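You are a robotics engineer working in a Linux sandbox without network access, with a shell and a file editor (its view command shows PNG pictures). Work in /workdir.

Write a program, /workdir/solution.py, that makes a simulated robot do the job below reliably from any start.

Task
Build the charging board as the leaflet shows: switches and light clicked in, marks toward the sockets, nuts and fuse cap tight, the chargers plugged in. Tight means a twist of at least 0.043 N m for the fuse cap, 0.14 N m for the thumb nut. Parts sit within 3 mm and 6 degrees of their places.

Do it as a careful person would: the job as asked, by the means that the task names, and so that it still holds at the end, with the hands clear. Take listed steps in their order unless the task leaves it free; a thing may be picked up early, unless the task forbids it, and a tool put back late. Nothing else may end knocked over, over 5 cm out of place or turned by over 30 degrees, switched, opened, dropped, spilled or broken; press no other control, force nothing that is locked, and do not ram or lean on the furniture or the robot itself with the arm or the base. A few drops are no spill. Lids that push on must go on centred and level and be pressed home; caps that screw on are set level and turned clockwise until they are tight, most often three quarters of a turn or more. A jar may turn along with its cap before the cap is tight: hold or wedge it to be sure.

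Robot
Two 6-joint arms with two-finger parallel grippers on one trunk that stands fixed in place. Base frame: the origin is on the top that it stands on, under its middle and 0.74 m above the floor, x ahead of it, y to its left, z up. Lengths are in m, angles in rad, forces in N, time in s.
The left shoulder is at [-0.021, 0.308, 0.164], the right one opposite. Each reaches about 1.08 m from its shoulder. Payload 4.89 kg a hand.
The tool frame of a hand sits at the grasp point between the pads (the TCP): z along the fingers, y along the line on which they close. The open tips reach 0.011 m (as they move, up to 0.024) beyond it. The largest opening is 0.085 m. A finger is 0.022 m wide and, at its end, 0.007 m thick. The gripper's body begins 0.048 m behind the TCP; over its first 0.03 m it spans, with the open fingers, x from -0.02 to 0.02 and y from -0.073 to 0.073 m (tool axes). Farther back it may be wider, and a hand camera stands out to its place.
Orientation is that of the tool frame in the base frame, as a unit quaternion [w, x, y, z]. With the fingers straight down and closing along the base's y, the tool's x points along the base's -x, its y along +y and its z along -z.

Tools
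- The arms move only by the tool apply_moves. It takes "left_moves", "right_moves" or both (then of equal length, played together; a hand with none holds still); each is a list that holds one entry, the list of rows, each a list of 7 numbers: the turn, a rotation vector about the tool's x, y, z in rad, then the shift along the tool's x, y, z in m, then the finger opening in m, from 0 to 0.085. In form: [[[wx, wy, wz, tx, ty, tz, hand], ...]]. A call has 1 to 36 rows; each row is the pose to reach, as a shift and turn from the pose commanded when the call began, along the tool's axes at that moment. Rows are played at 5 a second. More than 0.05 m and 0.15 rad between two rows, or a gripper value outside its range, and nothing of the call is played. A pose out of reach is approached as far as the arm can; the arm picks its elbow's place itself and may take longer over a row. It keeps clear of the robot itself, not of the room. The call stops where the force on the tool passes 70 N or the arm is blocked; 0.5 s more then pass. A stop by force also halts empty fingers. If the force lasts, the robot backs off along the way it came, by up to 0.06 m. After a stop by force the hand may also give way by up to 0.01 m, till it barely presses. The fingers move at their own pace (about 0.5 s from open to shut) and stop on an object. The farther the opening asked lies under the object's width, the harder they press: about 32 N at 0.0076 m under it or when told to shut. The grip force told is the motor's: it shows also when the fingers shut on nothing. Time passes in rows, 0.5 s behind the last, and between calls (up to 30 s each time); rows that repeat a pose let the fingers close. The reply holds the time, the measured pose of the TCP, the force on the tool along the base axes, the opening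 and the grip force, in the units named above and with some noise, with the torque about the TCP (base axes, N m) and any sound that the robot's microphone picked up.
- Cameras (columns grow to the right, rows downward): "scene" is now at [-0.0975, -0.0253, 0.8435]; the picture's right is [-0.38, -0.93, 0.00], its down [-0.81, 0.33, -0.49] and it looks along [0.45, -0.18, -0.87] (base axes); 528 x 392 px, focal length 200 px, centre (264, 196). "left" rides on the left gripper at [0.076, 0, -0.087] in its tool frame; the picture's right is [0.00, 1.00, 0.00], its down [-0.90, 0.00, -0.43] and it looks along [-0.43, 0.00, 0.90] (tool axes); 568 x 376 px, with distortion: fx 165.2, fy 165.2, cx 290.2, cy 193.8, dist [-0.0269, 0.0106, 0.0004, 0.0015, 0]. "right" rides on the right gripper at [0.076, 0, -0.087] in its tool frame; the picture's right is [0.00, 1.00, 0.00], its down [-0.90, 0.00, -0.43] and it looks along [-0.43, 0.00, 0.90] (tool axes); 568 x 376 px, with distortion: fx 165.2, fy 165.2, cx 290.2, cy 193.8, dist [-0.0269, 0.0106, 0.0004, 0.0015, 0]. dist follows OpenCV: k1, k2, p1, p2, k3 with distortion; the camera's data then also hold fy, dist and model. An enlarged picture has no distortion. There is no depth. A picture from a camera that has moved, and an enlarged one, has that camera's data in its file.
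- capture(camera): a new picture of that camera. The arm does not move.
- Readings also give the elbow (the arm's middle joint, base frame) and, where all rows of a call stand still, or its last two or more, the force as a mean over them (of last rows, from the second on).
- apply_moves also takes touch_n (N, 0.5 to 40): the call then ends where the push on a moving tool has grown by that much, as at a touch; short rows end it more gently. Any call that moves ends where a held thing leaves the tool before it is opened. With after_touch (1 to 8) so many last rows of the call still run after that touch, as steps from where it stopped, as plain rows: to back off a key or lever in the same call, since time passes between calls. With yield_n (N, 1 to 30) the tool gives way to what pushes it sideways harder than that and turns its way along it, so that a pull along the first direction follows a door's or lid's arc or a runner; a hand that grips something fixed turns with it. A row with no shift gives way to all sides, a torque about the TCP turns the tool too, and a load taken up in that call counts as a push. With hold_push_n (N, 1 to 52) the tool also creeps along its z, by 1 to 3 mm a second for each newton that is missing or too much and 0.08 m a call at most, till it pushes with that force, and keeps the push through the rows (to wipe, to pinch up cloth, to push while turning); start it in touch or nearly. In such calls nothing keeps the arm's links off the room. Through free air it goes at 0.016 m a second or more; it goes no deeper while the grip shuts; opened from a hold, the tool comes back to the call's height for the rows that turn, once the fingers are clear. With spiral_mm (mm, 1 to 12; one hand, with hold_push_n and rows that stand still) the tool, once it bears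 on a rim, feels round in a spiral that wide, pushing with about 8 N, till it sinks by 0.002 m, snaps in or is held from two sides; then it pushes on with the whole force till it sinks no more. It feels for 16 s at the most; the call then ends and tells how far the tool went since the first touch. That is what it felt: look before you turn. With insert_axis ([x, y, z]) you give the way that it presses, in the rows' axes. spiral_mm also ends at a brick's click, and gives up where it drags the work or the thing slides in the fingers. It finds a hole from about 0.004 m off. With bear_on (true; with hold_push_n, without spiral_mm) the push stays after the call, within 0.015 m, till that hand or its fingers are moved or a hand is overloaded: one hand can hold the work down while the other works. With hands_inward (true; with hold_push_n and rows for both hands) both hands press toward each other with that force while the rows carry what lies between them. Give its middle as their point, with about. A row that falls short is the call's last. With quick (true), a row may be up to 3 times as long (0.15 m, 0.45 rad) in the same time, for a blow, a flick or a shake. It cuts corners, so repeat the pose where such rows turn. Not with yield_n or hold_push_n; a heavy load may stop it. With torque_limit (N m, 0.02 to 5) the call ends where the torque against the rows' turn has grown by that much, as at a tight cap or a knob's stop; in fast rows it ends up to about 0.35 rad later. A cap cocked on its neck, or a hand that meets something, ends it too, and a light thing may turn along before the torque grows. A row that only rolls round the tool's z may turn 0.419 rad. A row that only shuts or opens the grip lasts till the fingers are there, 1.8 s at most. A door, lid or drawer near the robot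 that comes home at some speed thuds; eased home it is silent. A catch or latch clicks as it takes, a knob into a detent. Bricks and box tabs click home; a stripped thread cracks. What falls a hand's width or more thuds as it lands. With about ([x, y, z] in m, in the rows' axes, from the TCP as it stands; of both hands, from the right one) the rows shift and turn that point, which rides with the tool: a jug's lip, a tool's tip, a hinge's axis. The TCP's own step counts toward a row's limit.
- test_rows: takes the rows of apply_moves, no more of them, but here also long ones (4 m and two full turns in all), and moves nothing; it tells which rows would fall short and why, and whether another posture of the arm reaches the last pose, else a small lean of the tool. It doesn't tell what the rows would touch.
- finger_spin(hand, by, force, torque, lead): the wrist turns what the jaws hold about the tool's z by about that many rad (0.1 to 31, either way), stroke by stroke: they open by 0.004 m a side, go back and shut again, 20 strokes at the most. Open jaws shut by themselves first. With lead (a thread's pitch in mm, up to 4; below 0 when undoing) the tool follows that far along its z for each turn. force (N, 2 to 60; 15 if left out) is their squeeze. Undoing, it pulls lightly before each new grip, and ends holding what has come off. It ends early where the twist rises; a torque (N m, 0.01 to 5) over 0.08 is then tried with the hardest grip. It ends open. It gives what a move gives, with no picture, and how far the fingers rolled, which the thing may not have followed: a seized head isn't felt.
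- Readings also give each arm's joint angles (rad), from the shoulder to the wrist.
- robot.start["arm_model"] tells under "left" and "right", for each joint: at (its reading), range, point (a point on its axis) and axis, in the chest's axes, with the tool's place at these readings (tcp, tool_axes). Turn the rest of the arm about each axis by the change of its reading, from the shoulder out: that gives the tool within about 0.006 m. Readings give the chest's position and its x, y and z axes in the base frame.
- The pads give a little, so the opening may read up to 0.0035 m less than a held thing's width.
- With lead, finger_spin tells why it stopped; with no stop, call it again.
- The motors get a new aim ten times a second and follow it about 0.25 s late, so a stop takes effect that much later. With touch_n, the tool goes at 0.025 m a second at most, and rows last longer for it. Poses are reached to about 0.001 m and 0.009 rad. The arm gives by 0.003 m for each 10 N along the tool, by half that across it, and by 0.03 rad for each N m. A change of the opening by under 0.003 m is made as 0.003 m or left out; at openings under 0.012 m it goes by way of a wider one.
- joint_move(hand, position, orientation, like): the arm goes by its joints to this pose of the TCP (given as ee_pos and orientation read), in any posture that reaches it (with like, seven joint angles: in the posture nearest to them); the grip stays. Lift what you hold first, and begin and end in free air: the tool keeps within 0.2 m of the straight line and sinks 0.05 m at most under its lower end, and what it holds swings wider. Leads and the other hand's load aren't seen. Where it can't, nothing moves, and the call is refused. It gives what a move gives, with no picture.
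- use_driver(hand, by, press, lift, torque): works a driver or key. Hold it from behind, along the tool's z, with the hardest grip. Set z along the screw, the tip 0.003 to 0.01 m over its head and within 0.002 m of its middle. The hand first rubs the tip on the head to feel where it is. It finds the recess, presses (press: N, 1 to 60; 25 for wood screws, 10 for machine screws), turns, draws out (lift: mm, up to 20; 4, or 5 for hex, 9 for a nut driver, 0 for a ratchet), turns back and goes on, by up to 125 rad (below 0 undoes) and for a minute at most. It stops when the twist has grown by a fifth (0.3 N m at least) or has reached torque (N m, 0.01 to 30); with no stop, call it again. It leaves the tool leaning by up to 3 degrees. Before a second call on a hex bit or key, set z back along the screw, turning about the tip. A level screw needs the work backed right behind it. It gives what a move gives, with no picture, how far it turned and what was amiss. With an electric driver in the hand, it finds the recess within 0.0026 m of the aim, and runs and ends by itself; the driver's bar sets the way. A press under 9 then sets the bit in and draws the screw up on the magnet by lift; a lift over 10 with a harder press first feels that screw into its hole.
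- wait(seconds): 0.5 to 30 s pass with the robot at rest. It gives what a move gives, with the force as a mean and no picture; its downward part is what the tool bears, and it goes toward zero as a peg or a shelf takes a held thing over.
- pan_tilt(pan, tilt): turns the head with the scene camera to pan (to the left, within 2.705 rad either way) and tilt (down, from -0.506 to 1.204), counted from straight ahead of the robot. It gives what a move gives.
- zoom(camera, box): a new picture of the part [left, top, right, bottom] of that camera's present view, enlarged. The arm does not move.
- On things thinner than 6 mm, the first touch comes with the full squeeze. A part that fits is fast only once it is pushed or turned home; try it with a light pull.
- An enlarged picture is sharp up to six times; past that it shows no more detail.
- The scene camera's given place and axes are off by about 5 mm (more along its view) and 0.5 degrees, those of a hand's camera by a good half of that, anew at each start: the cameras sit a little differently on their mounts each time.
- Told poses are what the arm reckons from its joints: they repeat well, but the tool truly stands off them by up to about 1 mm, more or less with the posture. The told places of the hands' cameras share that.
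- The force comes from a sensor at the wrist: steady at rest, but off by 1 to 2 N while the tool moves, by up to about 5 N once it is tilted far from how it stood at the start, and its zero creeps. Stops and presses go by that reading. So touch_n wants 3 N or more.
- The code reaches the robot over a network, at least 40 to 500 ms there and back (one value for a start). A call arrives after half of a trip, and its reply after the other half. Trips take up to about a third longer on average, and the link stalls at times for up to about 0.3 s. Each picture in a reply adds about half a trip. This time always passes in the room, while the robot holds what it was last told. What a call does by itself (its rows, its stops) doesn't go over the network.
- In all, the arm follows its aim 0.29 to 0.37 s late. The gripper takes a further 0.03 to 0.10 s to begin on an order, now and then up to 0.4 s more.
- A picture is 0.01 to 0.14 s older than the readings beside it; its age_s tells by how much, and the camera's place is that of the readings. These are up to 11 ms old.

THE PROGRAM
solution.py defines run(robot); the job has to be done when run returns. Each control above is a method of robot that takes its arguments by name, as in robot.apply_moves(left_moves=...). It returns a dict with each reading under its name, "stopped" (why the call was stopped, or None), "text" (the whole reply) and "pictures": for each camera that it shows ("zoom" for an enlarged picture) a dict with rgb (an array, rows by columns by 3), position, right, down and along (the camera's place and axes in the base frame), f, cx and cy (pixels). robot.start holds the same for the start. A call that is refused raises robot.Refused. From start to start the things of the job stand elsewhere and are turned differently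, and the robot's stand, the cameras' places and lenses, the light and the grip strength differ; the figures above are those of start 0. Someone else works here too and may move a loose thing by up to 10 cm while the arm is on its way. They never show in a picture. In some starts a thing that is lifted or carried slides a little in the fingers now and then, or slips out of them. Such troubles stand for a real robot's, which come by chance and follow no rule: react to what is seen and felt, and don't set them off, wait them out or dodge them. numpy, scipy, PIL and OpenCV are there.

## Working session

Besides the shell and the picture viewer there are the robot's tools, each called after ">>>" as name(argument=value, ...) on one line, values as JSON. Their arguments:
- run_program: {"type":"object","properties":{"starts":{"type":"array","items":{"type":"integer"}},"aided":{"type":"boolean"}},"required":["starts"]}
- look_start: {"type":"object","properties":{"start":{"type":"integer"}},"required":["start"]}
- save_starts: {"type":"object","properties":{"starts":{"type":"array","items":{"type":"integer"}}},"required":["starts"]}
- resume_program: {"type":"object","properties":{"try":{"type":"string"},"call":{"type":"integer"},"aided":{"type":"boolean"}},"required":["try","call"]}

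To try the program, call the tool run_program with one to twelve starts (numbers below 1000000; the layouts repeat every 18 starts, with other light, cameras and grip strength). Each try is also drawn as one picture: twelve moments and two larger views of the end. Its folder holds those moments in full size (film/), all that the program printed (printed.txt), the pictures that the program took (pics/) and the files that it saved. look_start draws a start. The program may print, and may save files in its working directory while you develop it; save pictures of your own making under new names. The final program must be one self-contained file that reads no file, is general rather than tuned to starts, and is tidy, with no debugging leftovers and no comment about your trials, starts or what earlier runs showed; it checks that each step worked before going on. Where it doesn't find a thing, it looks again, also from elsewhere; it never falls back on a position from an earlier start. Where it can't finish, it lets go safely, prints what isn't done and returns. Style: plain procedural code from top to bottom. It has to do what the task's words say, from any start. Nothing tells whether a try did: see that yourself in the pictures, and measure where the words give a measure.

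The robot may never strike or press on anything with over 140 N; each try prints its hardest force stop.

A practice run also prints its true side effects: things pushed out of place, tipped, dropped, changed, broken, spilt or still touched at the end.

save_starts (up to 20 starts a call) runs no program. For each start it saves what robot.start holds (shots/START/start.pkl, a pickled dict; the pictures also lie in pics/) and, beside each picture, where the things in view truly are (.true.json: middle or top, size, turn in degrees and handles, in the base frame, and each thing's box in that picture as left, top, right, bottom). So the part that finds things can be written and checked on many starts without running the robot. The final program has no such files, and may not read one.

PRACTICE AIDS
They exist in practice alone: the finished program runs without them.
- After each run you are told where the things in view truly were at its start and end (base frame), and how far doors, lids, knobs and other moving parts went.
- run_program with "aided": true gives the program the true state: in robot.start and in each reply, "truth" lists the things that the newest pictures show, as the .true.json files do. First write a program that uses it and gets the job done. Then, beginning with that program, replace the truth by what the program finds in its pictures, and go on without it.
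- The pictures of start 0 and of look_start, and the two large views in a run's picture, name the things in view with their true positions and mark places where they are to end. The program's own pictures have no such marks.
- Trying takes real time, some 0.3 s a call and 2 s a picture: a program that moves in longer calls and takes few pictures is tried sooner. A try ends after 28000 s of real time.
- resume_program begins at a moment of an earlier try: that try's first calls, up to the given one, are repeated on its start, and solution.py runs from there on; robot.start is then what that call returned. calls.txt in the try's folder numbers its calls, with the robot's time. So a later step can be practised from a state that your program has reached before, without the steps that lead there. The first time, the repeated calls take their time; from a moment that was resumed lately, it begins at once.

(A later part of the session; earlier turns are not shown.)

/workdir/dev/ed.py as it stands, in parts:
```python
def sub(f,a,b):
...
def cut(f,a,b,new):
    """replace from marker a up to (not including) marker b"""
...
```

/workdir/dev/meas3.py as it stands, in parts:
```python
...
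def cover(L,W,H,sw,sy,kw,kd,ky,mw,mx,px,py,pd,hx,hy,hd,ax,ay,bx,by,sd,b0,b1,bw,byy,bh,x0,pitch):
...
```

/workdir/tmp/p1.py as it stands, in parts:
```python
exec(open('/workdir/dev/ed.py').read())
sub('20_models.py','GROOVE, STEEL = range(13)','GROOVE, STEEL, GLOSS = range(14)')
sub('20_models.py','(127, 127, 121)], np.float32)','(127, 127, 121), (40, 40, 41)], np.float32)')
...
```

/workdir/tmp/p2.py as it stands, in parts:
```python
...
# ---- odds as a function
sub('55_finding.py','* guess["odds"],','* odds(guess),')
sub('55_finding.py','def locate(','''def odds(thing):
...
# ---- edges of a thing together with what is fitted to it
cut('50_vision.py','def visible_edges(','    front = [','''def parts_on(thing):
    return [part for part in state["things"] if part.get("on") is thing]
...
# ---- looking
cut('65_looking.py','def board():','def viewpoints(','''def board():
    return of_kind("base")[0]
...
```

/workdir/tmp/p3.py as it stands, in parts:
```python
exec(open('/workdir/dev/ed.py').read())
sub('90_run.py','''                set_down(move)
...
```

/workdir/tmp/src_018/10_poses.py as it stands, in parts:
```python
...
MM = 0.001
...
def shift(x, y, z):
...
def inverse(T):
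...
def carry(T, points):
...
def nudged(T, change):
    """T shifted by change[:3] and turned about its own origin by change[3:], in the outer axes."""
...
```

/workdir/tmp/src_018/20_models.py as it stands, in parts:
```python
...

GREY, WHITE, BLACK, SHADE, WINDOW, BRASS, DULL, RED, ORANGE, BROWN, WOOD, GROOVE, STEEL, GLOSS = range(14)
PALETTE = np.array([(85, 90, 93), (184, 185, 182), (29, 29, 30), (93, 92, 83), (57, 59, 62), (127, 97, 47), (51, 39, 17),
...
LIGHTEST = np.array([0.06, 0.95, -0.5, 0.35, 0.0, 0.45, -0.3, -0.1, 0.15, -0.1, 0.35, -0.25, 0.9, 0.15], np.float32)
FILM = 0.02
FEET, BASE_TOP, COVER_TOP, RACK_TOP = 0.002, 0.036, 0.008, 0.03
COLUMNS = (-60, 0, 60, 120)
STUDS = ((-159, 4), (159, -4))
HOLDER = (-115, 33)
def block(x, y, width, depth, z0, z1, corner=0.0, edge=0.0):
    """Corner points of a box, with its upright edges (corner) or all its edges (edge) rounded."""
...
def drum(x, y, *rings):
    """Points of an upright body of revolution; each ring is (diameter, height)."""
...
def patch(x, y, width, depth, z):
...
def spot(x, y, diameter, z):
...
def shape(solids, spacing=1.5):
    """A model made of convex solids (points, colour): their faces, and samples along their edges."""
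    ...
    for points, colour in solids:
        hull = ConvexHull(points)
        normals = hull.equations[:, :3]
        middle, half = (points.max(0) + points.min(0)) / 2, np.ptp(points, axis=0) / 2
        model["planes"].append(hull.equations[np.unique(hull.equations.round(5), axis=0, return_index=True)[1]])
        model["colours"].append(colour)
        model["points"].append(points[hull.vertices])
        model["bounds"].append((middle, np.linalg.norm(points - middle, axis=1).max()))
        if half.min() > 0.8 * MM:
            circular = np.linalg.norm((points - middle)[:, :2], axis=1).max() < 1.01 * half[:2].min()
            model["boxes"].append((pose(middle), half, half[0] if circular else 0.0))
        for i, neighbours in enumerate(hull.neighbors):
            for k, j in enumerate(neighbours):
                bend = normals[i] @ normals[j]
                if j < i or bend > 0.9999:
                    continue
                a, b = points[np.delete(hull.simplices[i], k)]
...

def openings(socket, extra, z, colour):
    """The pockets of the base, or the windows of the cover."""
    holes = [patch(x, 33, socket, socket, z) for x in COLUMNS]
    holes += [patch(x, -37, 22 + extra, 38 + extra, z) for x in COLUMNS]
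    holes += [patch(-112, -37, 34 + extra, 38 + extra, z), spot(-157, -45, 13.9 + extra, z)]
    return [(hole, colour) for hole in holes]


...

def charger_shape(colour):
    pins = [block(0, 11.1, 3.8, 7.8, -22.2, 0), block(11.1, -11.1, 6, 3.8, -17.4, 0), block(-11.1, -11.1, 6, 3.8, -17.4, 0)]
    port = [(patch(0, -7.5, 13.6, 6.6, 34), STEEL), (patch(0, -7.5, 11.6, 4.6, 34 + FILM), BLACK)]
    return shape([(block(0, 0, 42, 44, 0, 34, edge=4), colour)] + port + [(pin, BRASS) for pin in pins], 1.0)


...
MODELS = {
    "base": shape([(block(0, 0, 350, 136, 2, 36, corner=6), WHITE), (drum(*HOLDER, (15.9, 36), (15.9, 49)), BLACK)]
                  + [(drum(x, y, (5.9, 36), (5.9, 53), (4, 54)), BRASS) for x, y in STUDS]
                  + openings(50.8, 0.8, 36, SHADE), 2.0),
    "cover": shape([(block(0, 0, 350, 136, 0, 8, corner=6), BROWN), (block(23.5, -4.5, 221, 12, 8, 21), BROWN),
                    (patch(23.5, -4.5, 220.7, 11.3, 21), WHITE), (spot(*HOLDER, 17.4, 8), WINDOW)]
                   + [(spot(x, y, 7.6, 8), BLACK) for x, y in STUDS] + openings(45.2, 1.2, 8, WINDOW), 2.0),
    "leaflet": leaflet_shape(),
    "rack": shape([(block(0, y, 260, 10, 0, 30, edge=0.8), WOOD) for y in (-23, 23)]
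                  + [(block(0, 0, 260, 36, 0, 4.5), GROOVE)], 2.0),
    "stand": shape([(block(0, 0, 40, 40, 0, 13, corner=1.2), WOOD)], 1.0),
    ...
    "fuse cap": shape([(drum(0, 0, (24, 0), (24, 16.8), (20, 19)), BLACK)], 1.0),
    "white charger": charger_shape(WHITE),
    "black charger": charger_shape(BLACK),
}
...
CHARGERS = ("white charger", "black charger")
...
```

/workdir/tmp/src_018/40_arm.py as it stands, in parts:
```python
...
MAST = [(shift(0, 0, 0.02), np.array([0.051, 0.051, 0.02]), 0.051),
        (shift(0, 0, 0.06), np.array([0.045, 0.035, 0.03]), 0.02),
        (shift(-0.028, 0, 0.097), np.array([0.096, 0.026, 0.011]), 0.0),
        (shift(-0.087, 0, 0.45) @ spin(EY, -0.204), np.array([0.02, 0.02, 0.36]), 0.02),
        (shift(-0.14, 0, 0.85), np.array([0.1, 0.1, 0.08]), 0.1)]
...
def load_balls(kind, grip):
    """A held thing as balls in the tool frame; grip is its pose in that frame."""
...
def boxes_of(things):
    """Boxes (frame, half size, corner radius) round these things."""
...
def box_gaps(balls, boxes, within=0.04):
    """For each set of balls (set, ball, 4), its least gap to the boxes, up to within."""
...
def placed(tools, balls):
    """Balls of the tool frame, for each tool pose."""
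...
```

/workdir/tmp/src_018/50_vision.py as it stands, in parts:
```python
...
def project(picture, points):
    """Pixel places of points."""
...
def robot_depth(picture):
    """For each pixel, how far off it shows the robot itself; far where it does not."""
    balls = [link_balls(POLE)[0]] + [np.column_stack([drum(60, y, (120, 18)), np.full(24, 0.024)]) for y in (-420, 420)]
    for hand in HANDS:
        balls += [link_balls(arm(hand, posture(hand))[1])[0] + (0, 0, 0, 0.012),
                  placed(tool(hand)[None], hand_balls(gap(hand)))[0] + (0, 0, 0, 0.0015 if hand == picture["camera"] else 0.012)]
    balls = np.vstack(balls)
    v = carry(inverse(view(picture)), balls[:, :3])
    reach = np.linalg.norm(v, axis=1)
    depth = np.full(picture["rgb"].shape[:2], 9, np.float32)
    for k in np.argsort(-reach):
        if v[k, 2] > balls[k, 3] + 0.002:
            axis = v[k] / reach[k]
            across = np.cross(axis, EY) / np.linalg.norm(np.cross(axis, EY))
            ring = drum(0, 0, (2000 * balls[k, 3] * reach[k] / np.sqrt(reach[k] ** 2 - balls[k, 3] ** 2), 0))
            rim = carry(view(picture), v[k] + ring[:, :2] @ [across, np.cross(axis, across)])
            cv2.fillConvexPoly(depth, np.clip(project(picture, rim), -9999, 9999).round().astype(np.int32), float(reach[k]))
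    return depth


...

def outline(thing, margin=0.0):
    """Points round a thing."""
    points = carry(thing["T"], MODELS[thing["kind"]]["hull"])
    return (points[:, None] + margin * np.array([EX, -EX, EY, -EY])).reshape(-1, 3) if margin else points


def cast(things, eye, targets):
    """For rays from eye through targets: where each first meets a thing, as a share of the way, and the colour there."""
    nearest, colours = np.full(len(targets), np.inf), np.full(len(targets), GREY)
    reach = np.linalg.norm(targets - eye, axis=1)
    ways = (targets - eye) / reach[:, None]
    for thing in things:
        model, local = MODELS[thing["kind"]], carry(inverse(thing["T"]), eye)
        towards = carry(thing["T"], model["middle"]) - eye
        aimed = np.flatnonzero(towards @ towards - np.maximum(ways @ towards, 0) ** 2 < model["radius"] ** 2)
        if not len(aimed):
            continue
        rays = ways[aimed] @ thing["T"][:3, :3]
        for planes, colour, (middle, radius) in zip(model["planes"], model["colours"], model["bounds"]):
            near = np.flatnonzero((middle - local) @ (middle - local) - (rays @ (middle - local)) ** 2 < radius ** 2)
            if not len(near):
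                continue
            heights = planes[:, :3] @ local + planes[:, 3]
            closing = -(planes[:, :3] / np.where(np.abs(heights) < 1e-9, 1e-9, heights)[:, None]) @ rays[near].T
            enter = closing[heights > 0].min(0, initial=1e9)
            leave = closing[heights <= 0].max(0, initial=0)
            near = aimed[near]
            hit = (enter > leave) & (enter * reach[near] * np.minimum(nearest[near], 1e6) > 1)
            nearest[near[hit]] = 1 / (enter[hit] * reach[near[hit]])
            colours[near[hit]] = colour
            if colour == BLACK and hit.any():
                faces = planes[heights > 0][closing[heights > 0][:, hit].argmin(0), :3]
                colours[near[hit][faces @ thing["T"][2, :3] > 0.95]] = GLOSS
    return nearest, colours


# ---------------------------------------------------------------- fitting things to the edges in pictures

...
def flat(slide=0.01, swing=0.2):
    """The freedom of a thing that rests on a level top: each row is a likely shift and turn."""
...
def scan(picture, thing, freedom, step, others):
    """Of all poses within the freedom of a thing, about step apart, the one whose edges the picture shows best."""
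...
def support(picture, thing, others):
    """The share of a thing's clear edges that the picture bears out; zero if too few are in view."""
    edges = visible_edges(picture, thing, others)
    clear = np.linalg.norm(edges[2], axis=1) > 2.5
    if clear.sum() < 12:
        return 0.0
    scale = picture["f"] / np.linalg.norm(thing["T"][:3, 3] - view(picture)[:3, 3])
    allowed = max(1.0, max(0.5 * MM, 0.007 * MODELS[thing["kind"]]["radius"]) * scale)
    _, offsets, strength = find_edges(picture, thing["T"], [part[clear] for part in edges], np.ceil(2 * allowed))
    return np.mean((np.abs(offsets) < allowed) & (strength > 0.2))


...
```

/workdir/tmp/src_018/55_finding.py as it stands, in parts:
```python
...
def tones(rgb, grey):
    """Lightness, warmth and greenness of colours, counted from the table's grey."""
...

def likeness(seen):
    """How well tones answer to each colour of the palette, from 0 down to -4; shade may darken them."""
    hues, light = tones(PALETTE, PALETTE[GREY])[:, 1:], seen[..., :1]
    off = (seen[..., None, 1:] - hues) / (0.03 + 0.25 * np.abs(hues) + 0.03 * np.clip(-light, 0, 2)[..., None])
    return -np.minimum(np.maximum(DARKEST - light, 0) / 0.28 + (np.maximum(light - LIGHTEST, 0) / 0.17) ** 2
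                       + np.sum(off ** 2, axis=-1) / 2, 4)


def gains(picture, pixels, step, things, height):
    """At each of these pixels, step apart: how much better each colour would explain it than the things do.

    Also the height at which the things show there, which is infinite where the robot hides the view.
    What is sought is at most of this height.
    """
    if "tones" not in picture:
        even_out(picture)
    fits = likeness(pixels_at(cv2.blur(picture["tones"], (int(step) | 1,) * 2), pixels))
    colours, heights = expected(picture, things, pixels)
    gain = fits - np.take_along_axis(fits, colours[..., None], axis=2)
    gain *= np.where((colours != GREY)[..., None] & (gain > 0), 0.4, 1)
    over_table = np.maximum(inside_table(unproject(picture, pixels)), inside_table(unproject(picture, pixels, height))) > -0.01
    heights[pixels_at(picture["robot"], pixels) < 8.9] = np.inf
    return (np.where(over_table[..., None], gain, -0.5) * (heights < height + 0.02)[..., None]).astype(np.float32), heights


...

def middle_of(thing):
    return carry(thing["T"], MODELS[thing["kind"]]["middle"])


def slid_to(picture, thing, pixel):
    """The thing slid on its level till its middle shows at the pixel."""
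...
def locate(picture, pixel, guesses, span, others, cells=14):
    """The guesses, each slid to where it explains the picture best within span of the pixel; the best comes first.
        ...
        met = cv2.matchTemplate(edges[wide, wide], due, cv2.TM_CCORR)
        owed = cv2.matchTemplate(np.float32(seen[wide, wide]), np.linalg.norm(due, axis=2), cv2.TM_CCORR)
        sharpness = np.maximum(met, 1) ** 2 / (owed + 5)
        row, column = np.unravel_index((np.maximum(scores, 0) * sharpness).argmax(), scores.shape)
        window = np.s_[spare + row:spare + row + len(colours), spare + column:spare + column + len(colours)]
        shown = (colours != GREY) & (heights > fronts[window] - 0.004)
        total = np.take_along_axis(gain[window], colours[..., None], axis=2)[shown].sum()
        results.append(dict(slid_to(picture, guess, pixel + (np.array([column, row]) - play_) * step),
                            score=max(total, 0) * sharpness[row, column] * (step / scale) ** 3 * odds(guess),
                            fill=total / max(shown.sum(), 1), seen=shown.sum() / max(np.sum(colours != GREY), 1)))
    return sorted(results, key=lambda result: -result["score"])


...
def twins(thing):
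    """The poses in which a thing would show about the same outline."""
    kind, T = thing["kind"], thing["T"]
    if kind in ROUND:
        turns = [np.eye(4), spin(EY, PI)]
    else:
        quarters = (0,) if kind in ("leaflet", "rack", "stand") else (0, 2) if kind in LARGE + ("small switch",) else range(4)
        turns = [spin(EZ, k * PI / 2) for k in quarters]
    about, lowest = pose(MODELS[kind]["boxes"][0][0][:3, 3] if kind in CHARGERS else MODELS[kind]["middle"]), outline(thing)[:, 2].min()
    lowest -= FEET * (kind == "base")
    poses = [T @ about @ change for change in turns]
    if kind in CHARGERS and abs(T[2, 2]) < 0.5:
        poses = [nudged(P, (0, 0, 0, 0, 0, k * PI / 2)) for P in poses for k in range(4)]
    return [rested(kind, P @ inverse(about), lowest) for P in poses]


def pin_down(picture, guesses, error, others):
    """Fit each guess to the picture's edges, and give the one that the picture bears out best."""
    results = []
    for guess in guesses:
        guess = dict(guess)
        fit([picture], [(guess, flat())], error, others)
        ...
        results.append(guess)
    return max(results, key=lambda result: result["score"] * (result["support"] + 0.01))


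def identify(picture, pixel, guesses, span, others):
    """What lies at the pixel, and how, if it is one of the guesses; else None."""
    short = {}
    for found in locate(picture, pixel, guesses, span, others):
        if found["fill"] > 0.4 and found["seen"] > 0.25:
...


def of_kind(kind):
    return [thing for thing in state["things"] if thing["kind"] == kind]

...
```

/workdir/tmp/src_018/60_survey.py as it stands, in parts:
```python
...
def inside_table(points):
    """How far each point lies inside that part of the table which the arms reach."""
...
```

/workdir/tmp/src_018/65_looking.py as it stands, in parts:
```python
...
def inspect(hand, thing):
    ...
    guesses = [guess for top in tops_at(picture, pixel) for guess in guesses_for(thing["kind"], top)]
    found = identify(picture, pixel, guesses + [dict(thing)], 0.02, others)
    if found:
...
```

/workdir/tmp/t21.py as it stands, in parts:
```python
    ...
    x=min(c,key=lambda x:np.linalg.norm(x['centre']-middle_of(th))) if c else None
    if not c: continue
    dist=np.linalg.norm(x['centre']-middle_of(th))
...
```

View /workdir/tmp/a.png

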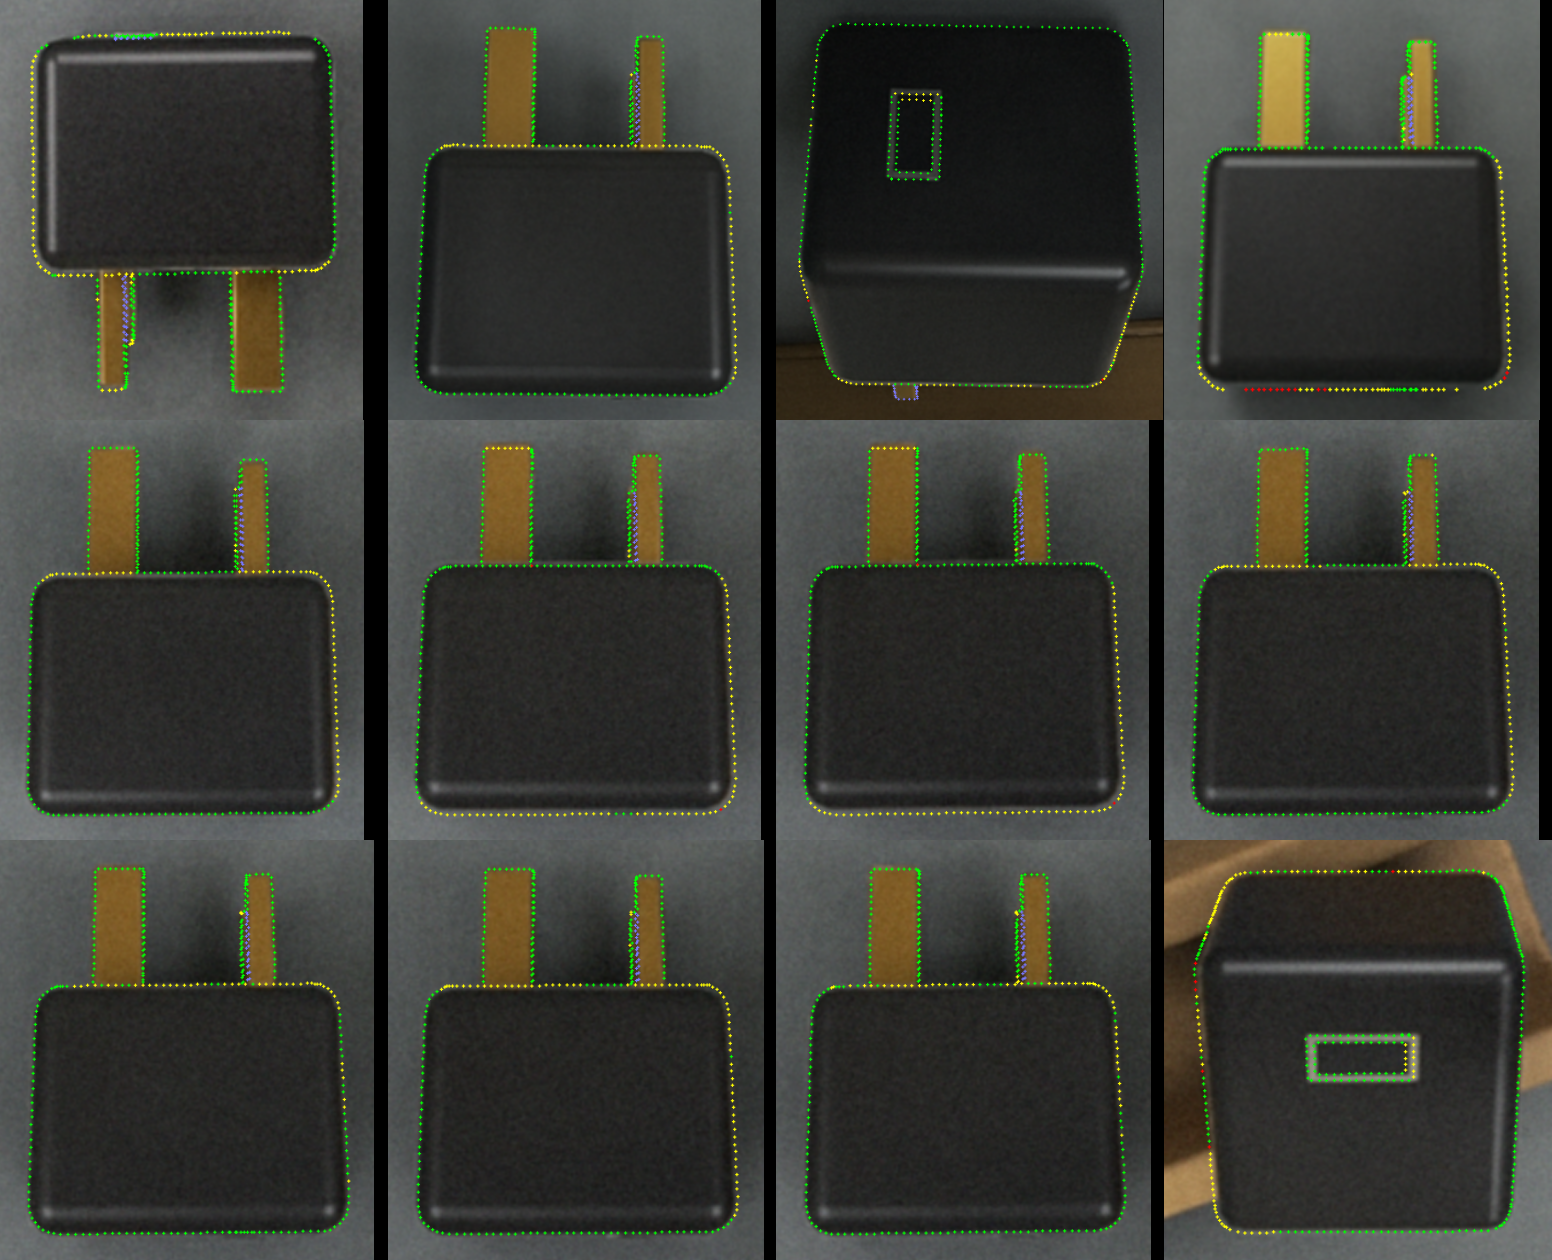

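```bash
cd /workdir; cat > tmp/ed1.py <<'EOF'
exec(open('/workdir/dev/ed.py').read())
sub('20_models.py','''def openings(socket, extra, z, colour):
    """The pockets of the base, or the windows of the cover."""
    holes = [patch(x, 33, socket, socket, z) for x in COLUMNS]
    holes += [patch(x, -37, 22 + extra, 38 + extra, z) for x in COLUMNS]
    holes += [patch(-112, -37, 34 + extra, 38 + extra, z), spot(-157, -45, 13.9 + extra, z)]
    return [(hole, colour) for hole in holes]
''','''def openings(socket, extra, z0, z1):
    """The pockets of the base, or the windows of the cover."""
    holes = [block(x, 33, socket, socket, z0, z1) for x in COLUMNS]
    holes += [block(x, -37, 22 + extra, 38 + extra, z0, z1) for x in COLUMNS]
    return holes + [block(-112, -37, 34 + extra, 38 + extra, z0, z1), drum(-157, -45, (13.9 + extra, z0), (13.9 + extra, z1))]
''')
sub('20_models.py','''+ openings(50.8, 0.8, 36, SHADE), 2.0),''','''+ [(hole, SHADE) for hole in openings(50.8, 0.8, 36, 36 + FILM)], 2.0),''')
sub('20_models.py','''                    (patch(23.5, -4.5, 220.7, 11.3, 21), WHITE), (spot(*HOLDER, 17.4, 8), WINDOW)]
                   + [(spot(x, y, 7.6, 8), BLACK) for x, y in STUDS] + openings(45.2, 1.2, 8, WINDOW), 2.0),''',
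'''                    (patch(23.5, -4.5, 220.7, 11.3, 21), WHITE)] + [(spot(x, y, 7.6, 8), BLACK) for x, y in STUDS]
                   + [(hole, WINDOW) for hole in openings(45.2, 1.2, 0, 8 + FILM) + [drum(*HOLDER, (17.4, 0), (17.4, 8 + FILM))]], 2.0),''')
sub('20_models.py','''        if half.min() > 0.8 * MM:''','''        if half.min() > 0.8 * MM and colour != WINDOW:''')
sub('20_models.py','''                  + [(block(0, 0, 260, 36, 0, 4.5), GROOVE)], 2.0),''','''                  + [(block(0, y, 259, 2 * FILM, 4.5, 29.4), GROOVE) for y in (-18, 18)] + [(block(0, 0, 260, 36, 0, 4.5), GROOVE)], 2.0),''')
sub('20_models.py','''def charger_shape(colour):''','''def charger_shape(colour, sheen):
    """A charger; the sheen on its rounded edges makes it look that much smaller."""''')
sub('20_models.py','''    return shape([(block(0, 0, 42, 44, 0, 34, edge=4), colour)]''','''    return shape([(block(0, 0, 42 - sheen, 44 - sheen, sheen / 2, 34 - sheen / 2, edge=4), colour)]''')
sub('20_models.py','charger_shape(WHITE)','charger_shape(WHITE, 0)')
sub('20_models.py','charger_shape(BLACK)','charger_shape(BLACK, 0.8)')
cut('50_vision.py','def cast(','# ---------------------------------------------------------------- fitting things to','''def meet(thing, eye, ways):
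    """For rays from eye along these ways: how far off each first meets the thing, and the colour there."""
    model, local, rays = MODELS[thing["kind"]], carry(inverse(thing["T"]), eye), ways @ thing["T"][:3, :3]
    distances, colours = np.full(len(ways), np.inf), np.full(len(ways), GREY)
    for planes, colour, (middle, radius) in zip(model["planes"], model["colours"], model["bounds"]):
        near = np.flatnonzero((middle - local) @ (middle - local) - (rays @ (middle - local)) ** 2 < radius ** 2)
        if not len(near):
            continue
        heights = planes[:, :3] @ local + planes[:, 3]
        closing = -(planes[:, :3] / np.where(np.abs(heights) < 1e-9, 1e-9, heights)[:, None]) @ rays[near].T
        enter, leave = closing[heights > 0].min(0, initial=1e9), closing[heights <= 0].max(0, initial=1e-9)
        hit = (enter > leave) & (enter * np.minimum(distances[near], 1e6) > 1)
        near = near[hit]
        distances[near], colours[near] = 1 / enter[hit], colour
        if colour == BLACK and hit.any():
            faces = planes[heights > 0][closing[heights > 0][:, hit].argmin(0), :3]
            colours[near[faces @ thing["T"][2, :3] > 0.95]] = GLOSS
        if colour == WINDOW:
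            through = local[2] + rays[near, 2] / leave[hit] < FILM * MM
            distances[near], colours[near] = np.where(through, 1e3, 1 / leave[hit]), np.where(through, WINDOW, WALL)
    return distances, colours


def cast(things, eye, targets):
    """For rays from eye through targets: where each first meets a thing, as a share of the way, and the colour there."""
    nearest, colours = np.full(len(targets), np.inf), np.full(len(targets), GREY)
    reach = np.linalg.norm(targets - eye, axis=1)
    ways = (targets - eye) / reach[:, None]
    for thing in things:
        towards = middle_of(thing) - eye
        aimed = np.flatnonzero(towards @ towards - np.maximum(ways @ towards, 0) ** 2 < MODELS[thing["kind"]]["radius"] ** 2)
        if len(aimed):
            distances, seen = meet(thing, eye, ways[aimed])
            first = distances < nearest[aimed]
            nearest[aimed[first]], colours[aimed[first]] = distances[first], seen[first]
    return nearest / reach, colours


''')
sub('50_vision.py','''def outline(thing, margin=0.0):''','''def middle_of(thing):
    return carry(thing["T"], MODELS[thing["kind"]]["middle"])


def outline(thing, margin=0.0):''')
sub('55_finding.py','''def middle_of(thing):
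    return carry(thing["T"], MODELS[thing["kind"]]["middle"])


''','')
cut('20_models.py','GREY, WHITE, BLACK','FILM = 0.02','''# Colours, and how dark and how light each may look beside the table (natural logarithm).
GREY, WHITE, BLACK, GLOSS, SHADE, WINDOW, BRASS, DULL, RED, ORANGE, BROWN, WALL, WOOD, GROOVE, STEEL = range(15)
PALETTE = np.array([(85, 90, 93), (184, 185, 182), (29, 29, 30), (40, 40, 41), (93, 92, 83), (57, 59, 62), (127, 97, 47), (51, 39, 17),
                    (147, 42, 37), (161, 89, 32), (90, 59, 42), (52, 32, 21), (137, 108, 71), (74, 57, 38), (127, 127, 121)], np.float32)
DARKEST = np.array([-0.08, 0.5, -2.5, -2.5, -0.5, -0.7, -1.2, -1.5, -0.6, -0.4, -0.6, -1.5, -0.6, -1.0, -0.2], np.float32)
LIGHTEST = np.array([0.06, 0.95, -0.5, 0.15, 0.35, 0.0, 0.45, -0.3, -0.1, 0.15, -0.1, -0.3, 0.35, -0.1, 0.9], np.float32)
''')
sub('50_vision.py','(0.0015 if hand == picture["camera"] else 0.012)' if 0 else '0.0015 if hand == picture["camera"] else 0.012','0.0007 if hand == picture["camera"] else 0.012')
sub('50_vision.py','max(0.5 * MM, 0.007','max(0.6 * MM, 0.007')
sub('55_finding.py','''def likeness(seen):
    """How well tones answer to each colour of the palette, from 0 down to -4; shade may darken them."""
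    hues, light = tones(PALETTE, PALETTE[GREY])[:, 1:], seen[..., :1]''','''def likeness(seen, close):
    """How well tones answer to each colour of the palette, from 0 down to -4.

    Close to the hand, its shade may darken them more, and black may glint.
    """
    hues, light = tones(PALETTE, PALETTE[GREY])[:, 1:], seen[..., :1]
    darkest, lightest = DARKEST - 0.3 * close, LIGHTEST + 0.4 * close * (np.arange(len(PALETTE)) == BLACK)''')
sub('55_finding.py','''np.maximum(DARKEST - light, 0) / 0.28 + (np.maximum(light - LIGHTEST, 0) / 0.17) ** 2''','''np.maximum(darkest - light, 0) / 0.28 + (np.maximum(light - lightest, 0) / 0.17) ** 2''')
sub('55_finding.py','''(int(step) | 1,) * 2), pixels))
    colours''','''(int(step) | 1,) * 2), pixels), picture["camera"] != "scene")
    colours''')
sub('55_finding.py','''score=max(total, 0) * sharpness''','''score=max(total + 0.3 * shown.sum(), 0) * sharpness''')
sub('55_finding.py','''    if kind in CHARGERS and abs(T[2, 2]) < 0.5:''','''    if kind in ("base", "cover"):
        poses = [P @ shift(x, 0, 0) for P in poses for x in (0, -0.06, 0.06)]
    if kind in CHARGERS and abs(T[2, 2]) < 0.5:''')
sub('55_finding.py','''result["score"] * (result["support"] + 0.01))''','''result["score"] * (result["support"] ** 3 + 0.001))''')
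cut('55_finding.py','def identify(','def of_kind(','''def identify(picture, pixel, guesses, span, others, likely=()):
    """What lies at the pixel, and how, if it is one of the guesses or one of the likely things as it is; else None."""
    short = {}
    for found in locate(picture, pixel, guesses, span, others):
        if found["fill"] > 0.3 and found["seen"] > 0.25:
            short.setdefault((found["kind"], round(found["T"][2, 2]), round(found["T"][2, 3] / 0.015)), found)
    finer = list(likely)
    for found in list(short.values())[:4]:
        near = [dict(found, T=nudged(found["T"], (0, 0, 0, 0, 0, yaw))) for yaw in np.linspace(-0.2, 0.2, 7)]
        finer.append(locate(picture, project(picture, middle_of(found)), near, 0.15 * MODELS[found["kind"]]["radius"], others, 20)[0])
    if not finer:
        return None
    found = pin_down(picture, finer, 0.08 * MODELS[finer[0]["kind"]]["radius"] + 0.001, others)
    alike = [locate(picture, project(picture, middle_of(twin)), [twin], 0.005, others, 20)[0]
             for twin in (dict(found, T=T) for T in twins(found))]
    found = pin_down(picture, [found] + sorted(alike, key=lambda twin: -twin["score"])[:4], 0.002, others)
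    inside = placed(found["T"][None], load_balls(found["kind"], np.eye(4)))
    roomy = box_gaps(inside, boxes_of(others) + MAST)[0] > -0.008 and inside_table(middle_of(found)) > 0.01
    needed = (0.85 if picture["camera"] == "scene" else 0.95) - 0.3 * found["seen"] + 0.4 * max(0.6 - found["fill"], 0)
    return found if roomy and found["support"] > needed else None


''')
sub('65_looking.py','''    found = identify(picture, pixel, guesses + [dict(thing)], 0.02, others)''','''    likely = dict(thing, T=scan(picture, thing, flat(0.012, 0.15), 0.002, others))
    found = identify(picture, pixel, guesses, 0.02, others, [likely])''')
EOF
python tmp/ed1.py; sed -i 's/(th\[.kind.\] in ROUND and x\[.tilt.\]==0 or abs(dy)<3 or .*and 0)/(x["tilt"]>5 or th["kind"] in ROUND or abs(dy)<3) and support(p,th,all_but(th))>.72/; s/    if not c: continue/    if not c or np.linalg.norm(x["centre"]-middle_of(th))>.3 and th["kind"] in CHARGERS: continue/' tmp/t21.py; grep -n "good=" tmp/t21.py
export OMP_NUM_THREADS=1 OPENBLAS_NUM_THREADS=1; python tmp/t21.py 1 0 plain > tmp/o0.txt 2>&1 & python tmp/t21.py 1 1 wrong > tmp/o1.txt 2>&1; wait; cat tmp/o0.txt tmp/o1.txt
```

```text
30:    good=ok and err<0.0035 and abs(tilt-x['tilt'])<5 and (x["tilt"]>5 or th["kind"] in ROUND or abs(dy)<3) and support(p,th,all_but(th))>.72
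runs/018_start0/0819_inspect.pkl thumb nut False dist 1 err 0.6 tilt 0/0 dyaw -131 sup 0.52
runs/018_start0/0864_inspect.pkl thumb nut True dist 199 err 199.1 tilt 90/0 dyaw 43 sup 0.72
runs/018_start4/0638_inspect.pkl fuse True dist 20 err 3.7 tilt 0/90 dyaw 100 sup 0.85
runs/018_start4/0641_inspect.pkl fuse True dist 4 err 4.1 tilt 0/90 dyaw 88 sup 0.83
runs/018_start4/0649_inspect.pkl fuse True dist 4 err 4.2 tilt 0/90 dyaw 88 sup 0.88
runs/018_start4/0665_inspect.pkl fuse True dist 6 err 4.0 tilt 0/90 dyaw 88 sup 0.87
runs/018_start4/0673_inspect.pkl fuse True dist 4 err 4.2 tilt 0/90 dyaw 88 sup 0.83
runs/018_start4/0716_inspect.pkl fuse True dist 4 err 4.4 tilt 0/90 dyaw 112 sup 0.75
runs/018_start4/0838_inspect.pkl black charger True dist 261 err 261.7 tilt 90/75 dyaw 90 sup 0.99
n 117 bad 9 cpu 0.35
runs/018_start0/0819_inspect.pkl thumb nut False dist 1 err 6.4 tilt 90/0 dyaw -33 sup 0.35
runs/018_start0/0864_inspect.pkl thumb nut True dist 199 err 199.1 tilt 90/0 dyaw 43 sup 0.72
runs/018_start4/0192_inspect.pkl small switch False dist 1 err 11.2 tilt 90/90 dyaw -32 sup 0.02
runs/018_start4/0257_inspect.pkl small switch False dist 1 err 16.6 tilt 90/90 dyaw -32 sup 0.00
runs/018_start4/0641_inspect.pkl fuse True dist 4 err 4.0 tilt 0/90 dyaw 96 sup 0.81
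runs/018_start4/0649_inspect.pkl fuse True dist 4 err 5.4 tilt 0/90 dyaw 91 sup 0.83
runs/018_start4/0665_inspect.pkl fuse True dist 6 err 3.9 tilt 0/90 dyaw 96 sup 0.81
runs/018_start4/0673_inspect.pkl fuse True dist 4 err 4.2 tilt 0/90 dyaw 88 sup 0.83
runs/018_start4/0716_inspect.pkl fuse True dist 4 err 4.4 tilt 0/90 dyaw 96 sup 0.75
runs/018_start4/0838_inspect.pkl black charger True dist 261 err 261.7 tilt 90/75 dyaw 90 sup 0.99
runs/018_start9/0182_inspect.pkl small switch False dist 1 err 5.9 tilt 90/90 dyaw -2 sup 0.12
n 116 bad 11 cpu 0.35
```

```bash
cd /workdir; ls runs/*/*survey.pkl | tr '\n' ' '; echo; cat tmp/b1.txt tmp/b2.txt | cut -c1-170; cat tmp/dry.txt | cut -c1-150 | uniq -c | head -90
```

```text
runs/011_start5/0012_survey.pkl runs/011_start5/cp_survey.pkl runs/011_start8/0010_survey.pkl runs/011_start8/cp_survey.pkl runs/012_start8/0010_survey.pkl runs/013_start5/0013_survey.pkl runs/013_start5/cp_survey.pkl runs/013_start8/0012_survey.pkl runs/013_start8/cp_survey.pkl runs/014_start11/0010_survey.pkl runs/014_start5/0014_survey.pkl runs/014_start8/0012_survey.pkl runs/015_start11/0010_survey.pkl runs/015_start5/0013_survey.pkl runs/015_start9/0013_survey.pkl runs/016_start5/0013_survey.pkl runs/018_start0/0012_survey.pkl runs/018_start4/0012_survey.pkl runs/018_start4/0923_survey.pkl runs/018_start4/0953_survey.pkl runs/018_start9/0013_survey.pkl 
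0 31.0 rej 6 missing {}
  fuse cap       [ 0.6345 -0.3962  0.0095] up [ 0  0 -1] score 3.6 fill 3.25 seen 1.00 sup 0.98 err [-12.  -2.  -0.] dyaw 146 tilt 0
5 30.0 rej 7 missing {}
  fuse cap       [ 0.5919 -0.4663  0.0095] up [ 0  0 -1] score 3.6 fill 3.14 seen 1.00 sup 1.00 err [-3. 10. -1.] dyaw 13 tilt 0
  black charger  [ 0.5484 -0.6951  0.0359] up [0 0 1] score 9.3 fill 1.40 seen 0.97 sup 0.89 
7 33.0 rej 8 missing {}
  fuse cap       [ 0.737  -0.2897  0.0095] up [ 0  0 -1] score 3.5 fill 3.18 seen 1.00 sup 1.00 err [ 2. -5. -1.] dyaw -32 tilt 0
  black charger  [ 0.5939 -0.5933  0.0359] up [0 0 1] score 8.5 fill 1.31 seen 0.97 sup 0.80 
8 30.3 rej 3 missing {}
  fuse cap       [ 0.7084 -0.424   0.0095] up [ 0  0 -1] score 3.7 fill 3.08 seen 1.00 sup 1.00 err [-1.  9. -0.] dyaw 69 tilt 0
9 36.6 rej 14 missing {'socket': 1, 'main switch': 1}
  small switch   [0.5755 0.4467 0.011 ] up [-1  0  0] score 4.7 fill 2.47 seen 0.86 sup 0.87 err [ 2. -1.  0.] dyaw 155 tilt 90
  white charger  [0.1045 0.1304 0.0359] up [0 0 1] score 13.3 fill 1.60 seen 1.00 sup 1.00 
11 36.3 rej 4 missing {}
  fuse cap       [ 0.4255 -0.4822  0.0095] up [ 0  0 -1] score 3.0 fill 2.85 seen 1.00 sup 1.00 err [12. -5. -1.] dyaw -45 tilt 0
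1 28.4 rej 4 missing {}
  black charger  [ 0.5712 -0.6336  0.0359] up [0 0 1] score 15.0 fill 1.81 seen 1.00 sup 0.91 
2 28.7 rej 4 missing {}
  fuse cap       [ 0.4586 -0.6666  0.0095] up [ 0  0 -1] score 3.1 fill 2.54 seen 1.00 sup 0.98 err [-1. -8. -1.] dyaw -124 tilt 0
3 28.6 rej 3 missing {}
  fuse cap       [ 0.2499 -0.4101  0.0095] up [ 0  0 -1] score 2.5 fill 2.92 seen 1.00 sup 0.99 err [ 2. -5. -1.] dyaw 37 tilt 0
4 29.2 rej 4 missing {}
  fuse cap       [ 0.2745 -0.4763  0.0095] up [ 0  0 -1] score 2.3 fill 2.64 seen 1.00 sup 1.00 err [ 2.  3. -1.] dyaw -57 tilt 0
6 27.9 rej 3 missing {}
  fuse cap       [ 0.6326 -0.6551  0.0095] up [ 0  0 -1] score 3.7 fill 2.88 seen 1.00 sup 1.00 err [-1.  3. -1.] dyaw 10 tilt 0
  small switch   [ 0.1966 -0.4506  0.011 ] up [1 0 0] score 2.4 fill 2.23 seen 0.97 sup 0.68 err [-13.   7.   0.] dyaw -25 tilt 90
10 27.7 rej 3 missing {}
12 28.5 rej 6 missing {}
  fuse cap       [ 0.5488 -0.2425  0.0095] up [ 0  0 -1] score 2.9 fill 3.17 seen 1.00 sup 1.00 err [ 5.  3. -1.] dyaw 151 tilt 0
13 27.9 rej 3 missing {}
14 31.6 rej 4 missing {}
  fuse cap       [0.2722 0.0878 0.0095] up [ 0  0 -1] score 1.8 fill 2.97 seen 1.00 sup 1.00 err [  2. -13.  -1.] dyaw 10 tilt 0
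  pilot light    [0.2139 0.51   0.0069] up [1 0 0] score 0.1 fill 2.06 seen 0.85 sup 0.61 err [-436.  242.   -0.] dyaw 98 tilt 90
  white charger  [0.0739 0.1594 0.0359] up [0 0 1] score 11.7 fill 1.58 seen 1.00 sup 0.97 
15 34.8 rej 2 missing {}
16 28.0 rej 6 missing {}
  stand          [0.1554 0.2181 0.0065] up [0 0 1] score 13.5 fill 3.69 seen 1.00 sup 0.66 
  small switch   [0.5305 0.5727 0.019 ] up [ 0 -1  0] score 4.3 fill 2.04 seen 1.00 sup 0.57 err [ 4. 10.  8.] dyaw 166 tilt 90
  fuse cap       [0.2608 0.1315 0.0095] up [ 0  0 -1] score 2.3 fill 2.95 seen 1.00 sup 1.00 err [ 5.  8. -1.] dyaw 152 tilt 0
17 29.5 rej 3 missing {}
      1 layout 1
      1   done {'plan': 11, 'travel': 4, 'picks': 29, 'left': 6, 'right': 23} rows s 494.6
      1 layout 2
      2    plan small switch [ 0.071 -0.3    0.011] 0.6s None
      1    no plan
      1    FAILED ('small switch', (120, -37, 18), 18, 25, 0)
      1   done {'plan': 11, 'travel': 4, 'picks': 30, 'left': 9, 'right': 21} rows s 522.4
      1 layout 3
      2    plan socket [ 0.16  -0.351  0.015] 1.4s None
      1    plan socket [ 0.16  -0.351  0.015] 1.3s None
      1    plan socket [ 0.16  -0.351  0.015] 1.4s None
      1    no plan
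      1    FAILED ('socket', (120, 33, 18), 18, 8, 0)
     10 black charger: the right arm finds no way
      1    FAILED ('black charger', (60, 33, 48), 22, 30, 0)
      1   done {'plan': 21, 'travel': 62, 'picks': 40, 'left': 11, 'right': 29} rows s 665.8
      1 layout 4
      1   done {'plan': 11, 'travel': 5, 'picks': 32, 'left': 14, 'right': 18} rows s 564.2
      1 layout 5
      1    plan black charger [ 0.723 -0.595  0.021] 0.5s None
      1    no plan
      1    FAILED ('black charger', (60, 33, 48), 22, 30, 0)
      1   done {'plan': 8, 'travel': 5, 'picks': 27, 'left': 9, 'right': 18} rows s 493.0
      1 layout 6
      1   done {'plan': 7, 'travel': 4, 'picks': 29, 'left': 8, 'right': 21} rows s 521.0
      1 layout 7
      1    plan socket [ 0.225 -0.373  0.015] 0.0s None
      1    plan socket [ 0.156 -0.254  0.015] 0.0s None
      1    plan socket [ 0.077 -0.088  0.015] 0.0s None
      1    plan socket [ 0.249 -0.023  0.015] 0.0s None
      1    no plan
      1    FAILED ('socket', (-60, 33, 18), 18, 8, 0)
      1   done {'plan': 9, 'travel': 4, 'picks': 28, 'left': 2, 'right': 26} rows s 486.0
      1 layout 8
      1 socket: the left arm finds no way
      1   done {'plan': 11, 'travel': 9, 'picks': 31, 'left': 10, 'right': 21} rows s 556.0
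      1 layout 9
      1    travel right [0.298 0.555 0.027] 58.5s
      1    missing socket
      1    FAILED ('socket', (120, 33, 18), 18, 8, 0)
      1    missing main switch
      1    FAILED ('main switch', (-112, -37, 18), 18, 25, 0)
      1   done {'plan': 12, 'travel': 62, 'picks': 31, 'left': 28, 'right': 3} rows s 519.2
      1 layout 10
      1   done {'plan': 9, 'travel': 4, 'picks': 31, 'left': 10, 'right': 21} rows s 533.4
      1 layout 11
     10 socket: the left arm finds no way
      1    plan small switch [ 0.078 -0.067  0.011] 0.6s None
      2    plan small switch [ 0.078 -0.067  0.011] 0.7s None
      1 small switch: the left arm finds no way
      1    plan small switch [ 0.078 -0.067  0.011] 0.6s None
      1 small switch: the left arm finds no way
      1    plan small switch [ 0.078 -0.067  0.011] 0.7s None
      1    plan small switch [-0.03   0.116  0.007] 0.6s None
      1    no plan
      1    FAILED ('small switch', (60, -37, 18), 18, 25, 0)
      1    plan small switch [ 0.078 -0.067  0.011] 0.7s None
      1    no plan
      1    FAILED ('small switch', (120, -37, 18), 18, 25, 0)
      5 pilot light: the left arm finds no way
      2    plan black charger [ 0.577 -0.404  0.021] 0.5s None
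      1    no plan
      1    FAILED ('black charger', (60, 33, 48), 22, 30, 0)
      1   done {'plan': 21, 'travel': 51, 'picks': 32, 'left': 5, 'right': 27} rows s 509.2
      1 layout 12
      1    travel right [0.1   0.257 0.073] 145.1s
      1 socket: the right arm finds no way
      1    travel right [0.1   0.257 0.073] 140.6s
      1 socket: the right arm finds no way
      1    travel right [0.1   0.257 0.073] 131.9s
      1 socket: the right arm finds no way
      1    travel right [0.1   0.257 0.073] 143.8s
      1 socket: the right arm finds no way
      2 small switch: the left arm finds no way
      1    plan small switch [-0.088  0.106  0.007] 0.6s None
      1    no plan
      1    FAILED ('small switch', (120, -37, 18), 18, 25, 0)
      3 pilot light: the left arm finds no way
      9 thumb nut: the left arm finds no way
     11 fuse: the left arm finds no way
      1    plan fuse [ 0.272 -0.397  0.016] 0.4s None
      1    no plan
      1    FAILED ('fuse', (-115, 33, 33), 16, 4, 0)
      1   done {'plan': 18, 'travel': 635, 'picks': 32, 'left': 10, 'right': 22} rows s 526.4
      1 layout 13
      1   done {'plan': 17, 'travel': 7, 'picks': 34, 'left': 8, 'right': 26} rows s 585.0
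      1 layout 14
      1    plan main switch [0.807 0.496 0.017] 0.0s None
      1    no plan
      1    FAILED ('main switch', (-112, -37, 18), 18, 25, 0)
```

```bash
cd /workdir; python tmp/t22.py "fuse cap" 1.1; mkdir -p tmp/ov; ls runs/017_start19 runs/010_start0 | head -20; grep -l . tmp/*.sh
```

```text
10
runs/010_start0:
calls.txt
film
film.png
log.txt
overview.pkl
pics
printed.txt
solution.py

runs/017_start19:
calls.txt
film
film.png
log.txt
overview.pkl
pics
printed.txt
solution.py
tmp/lg.sh
```

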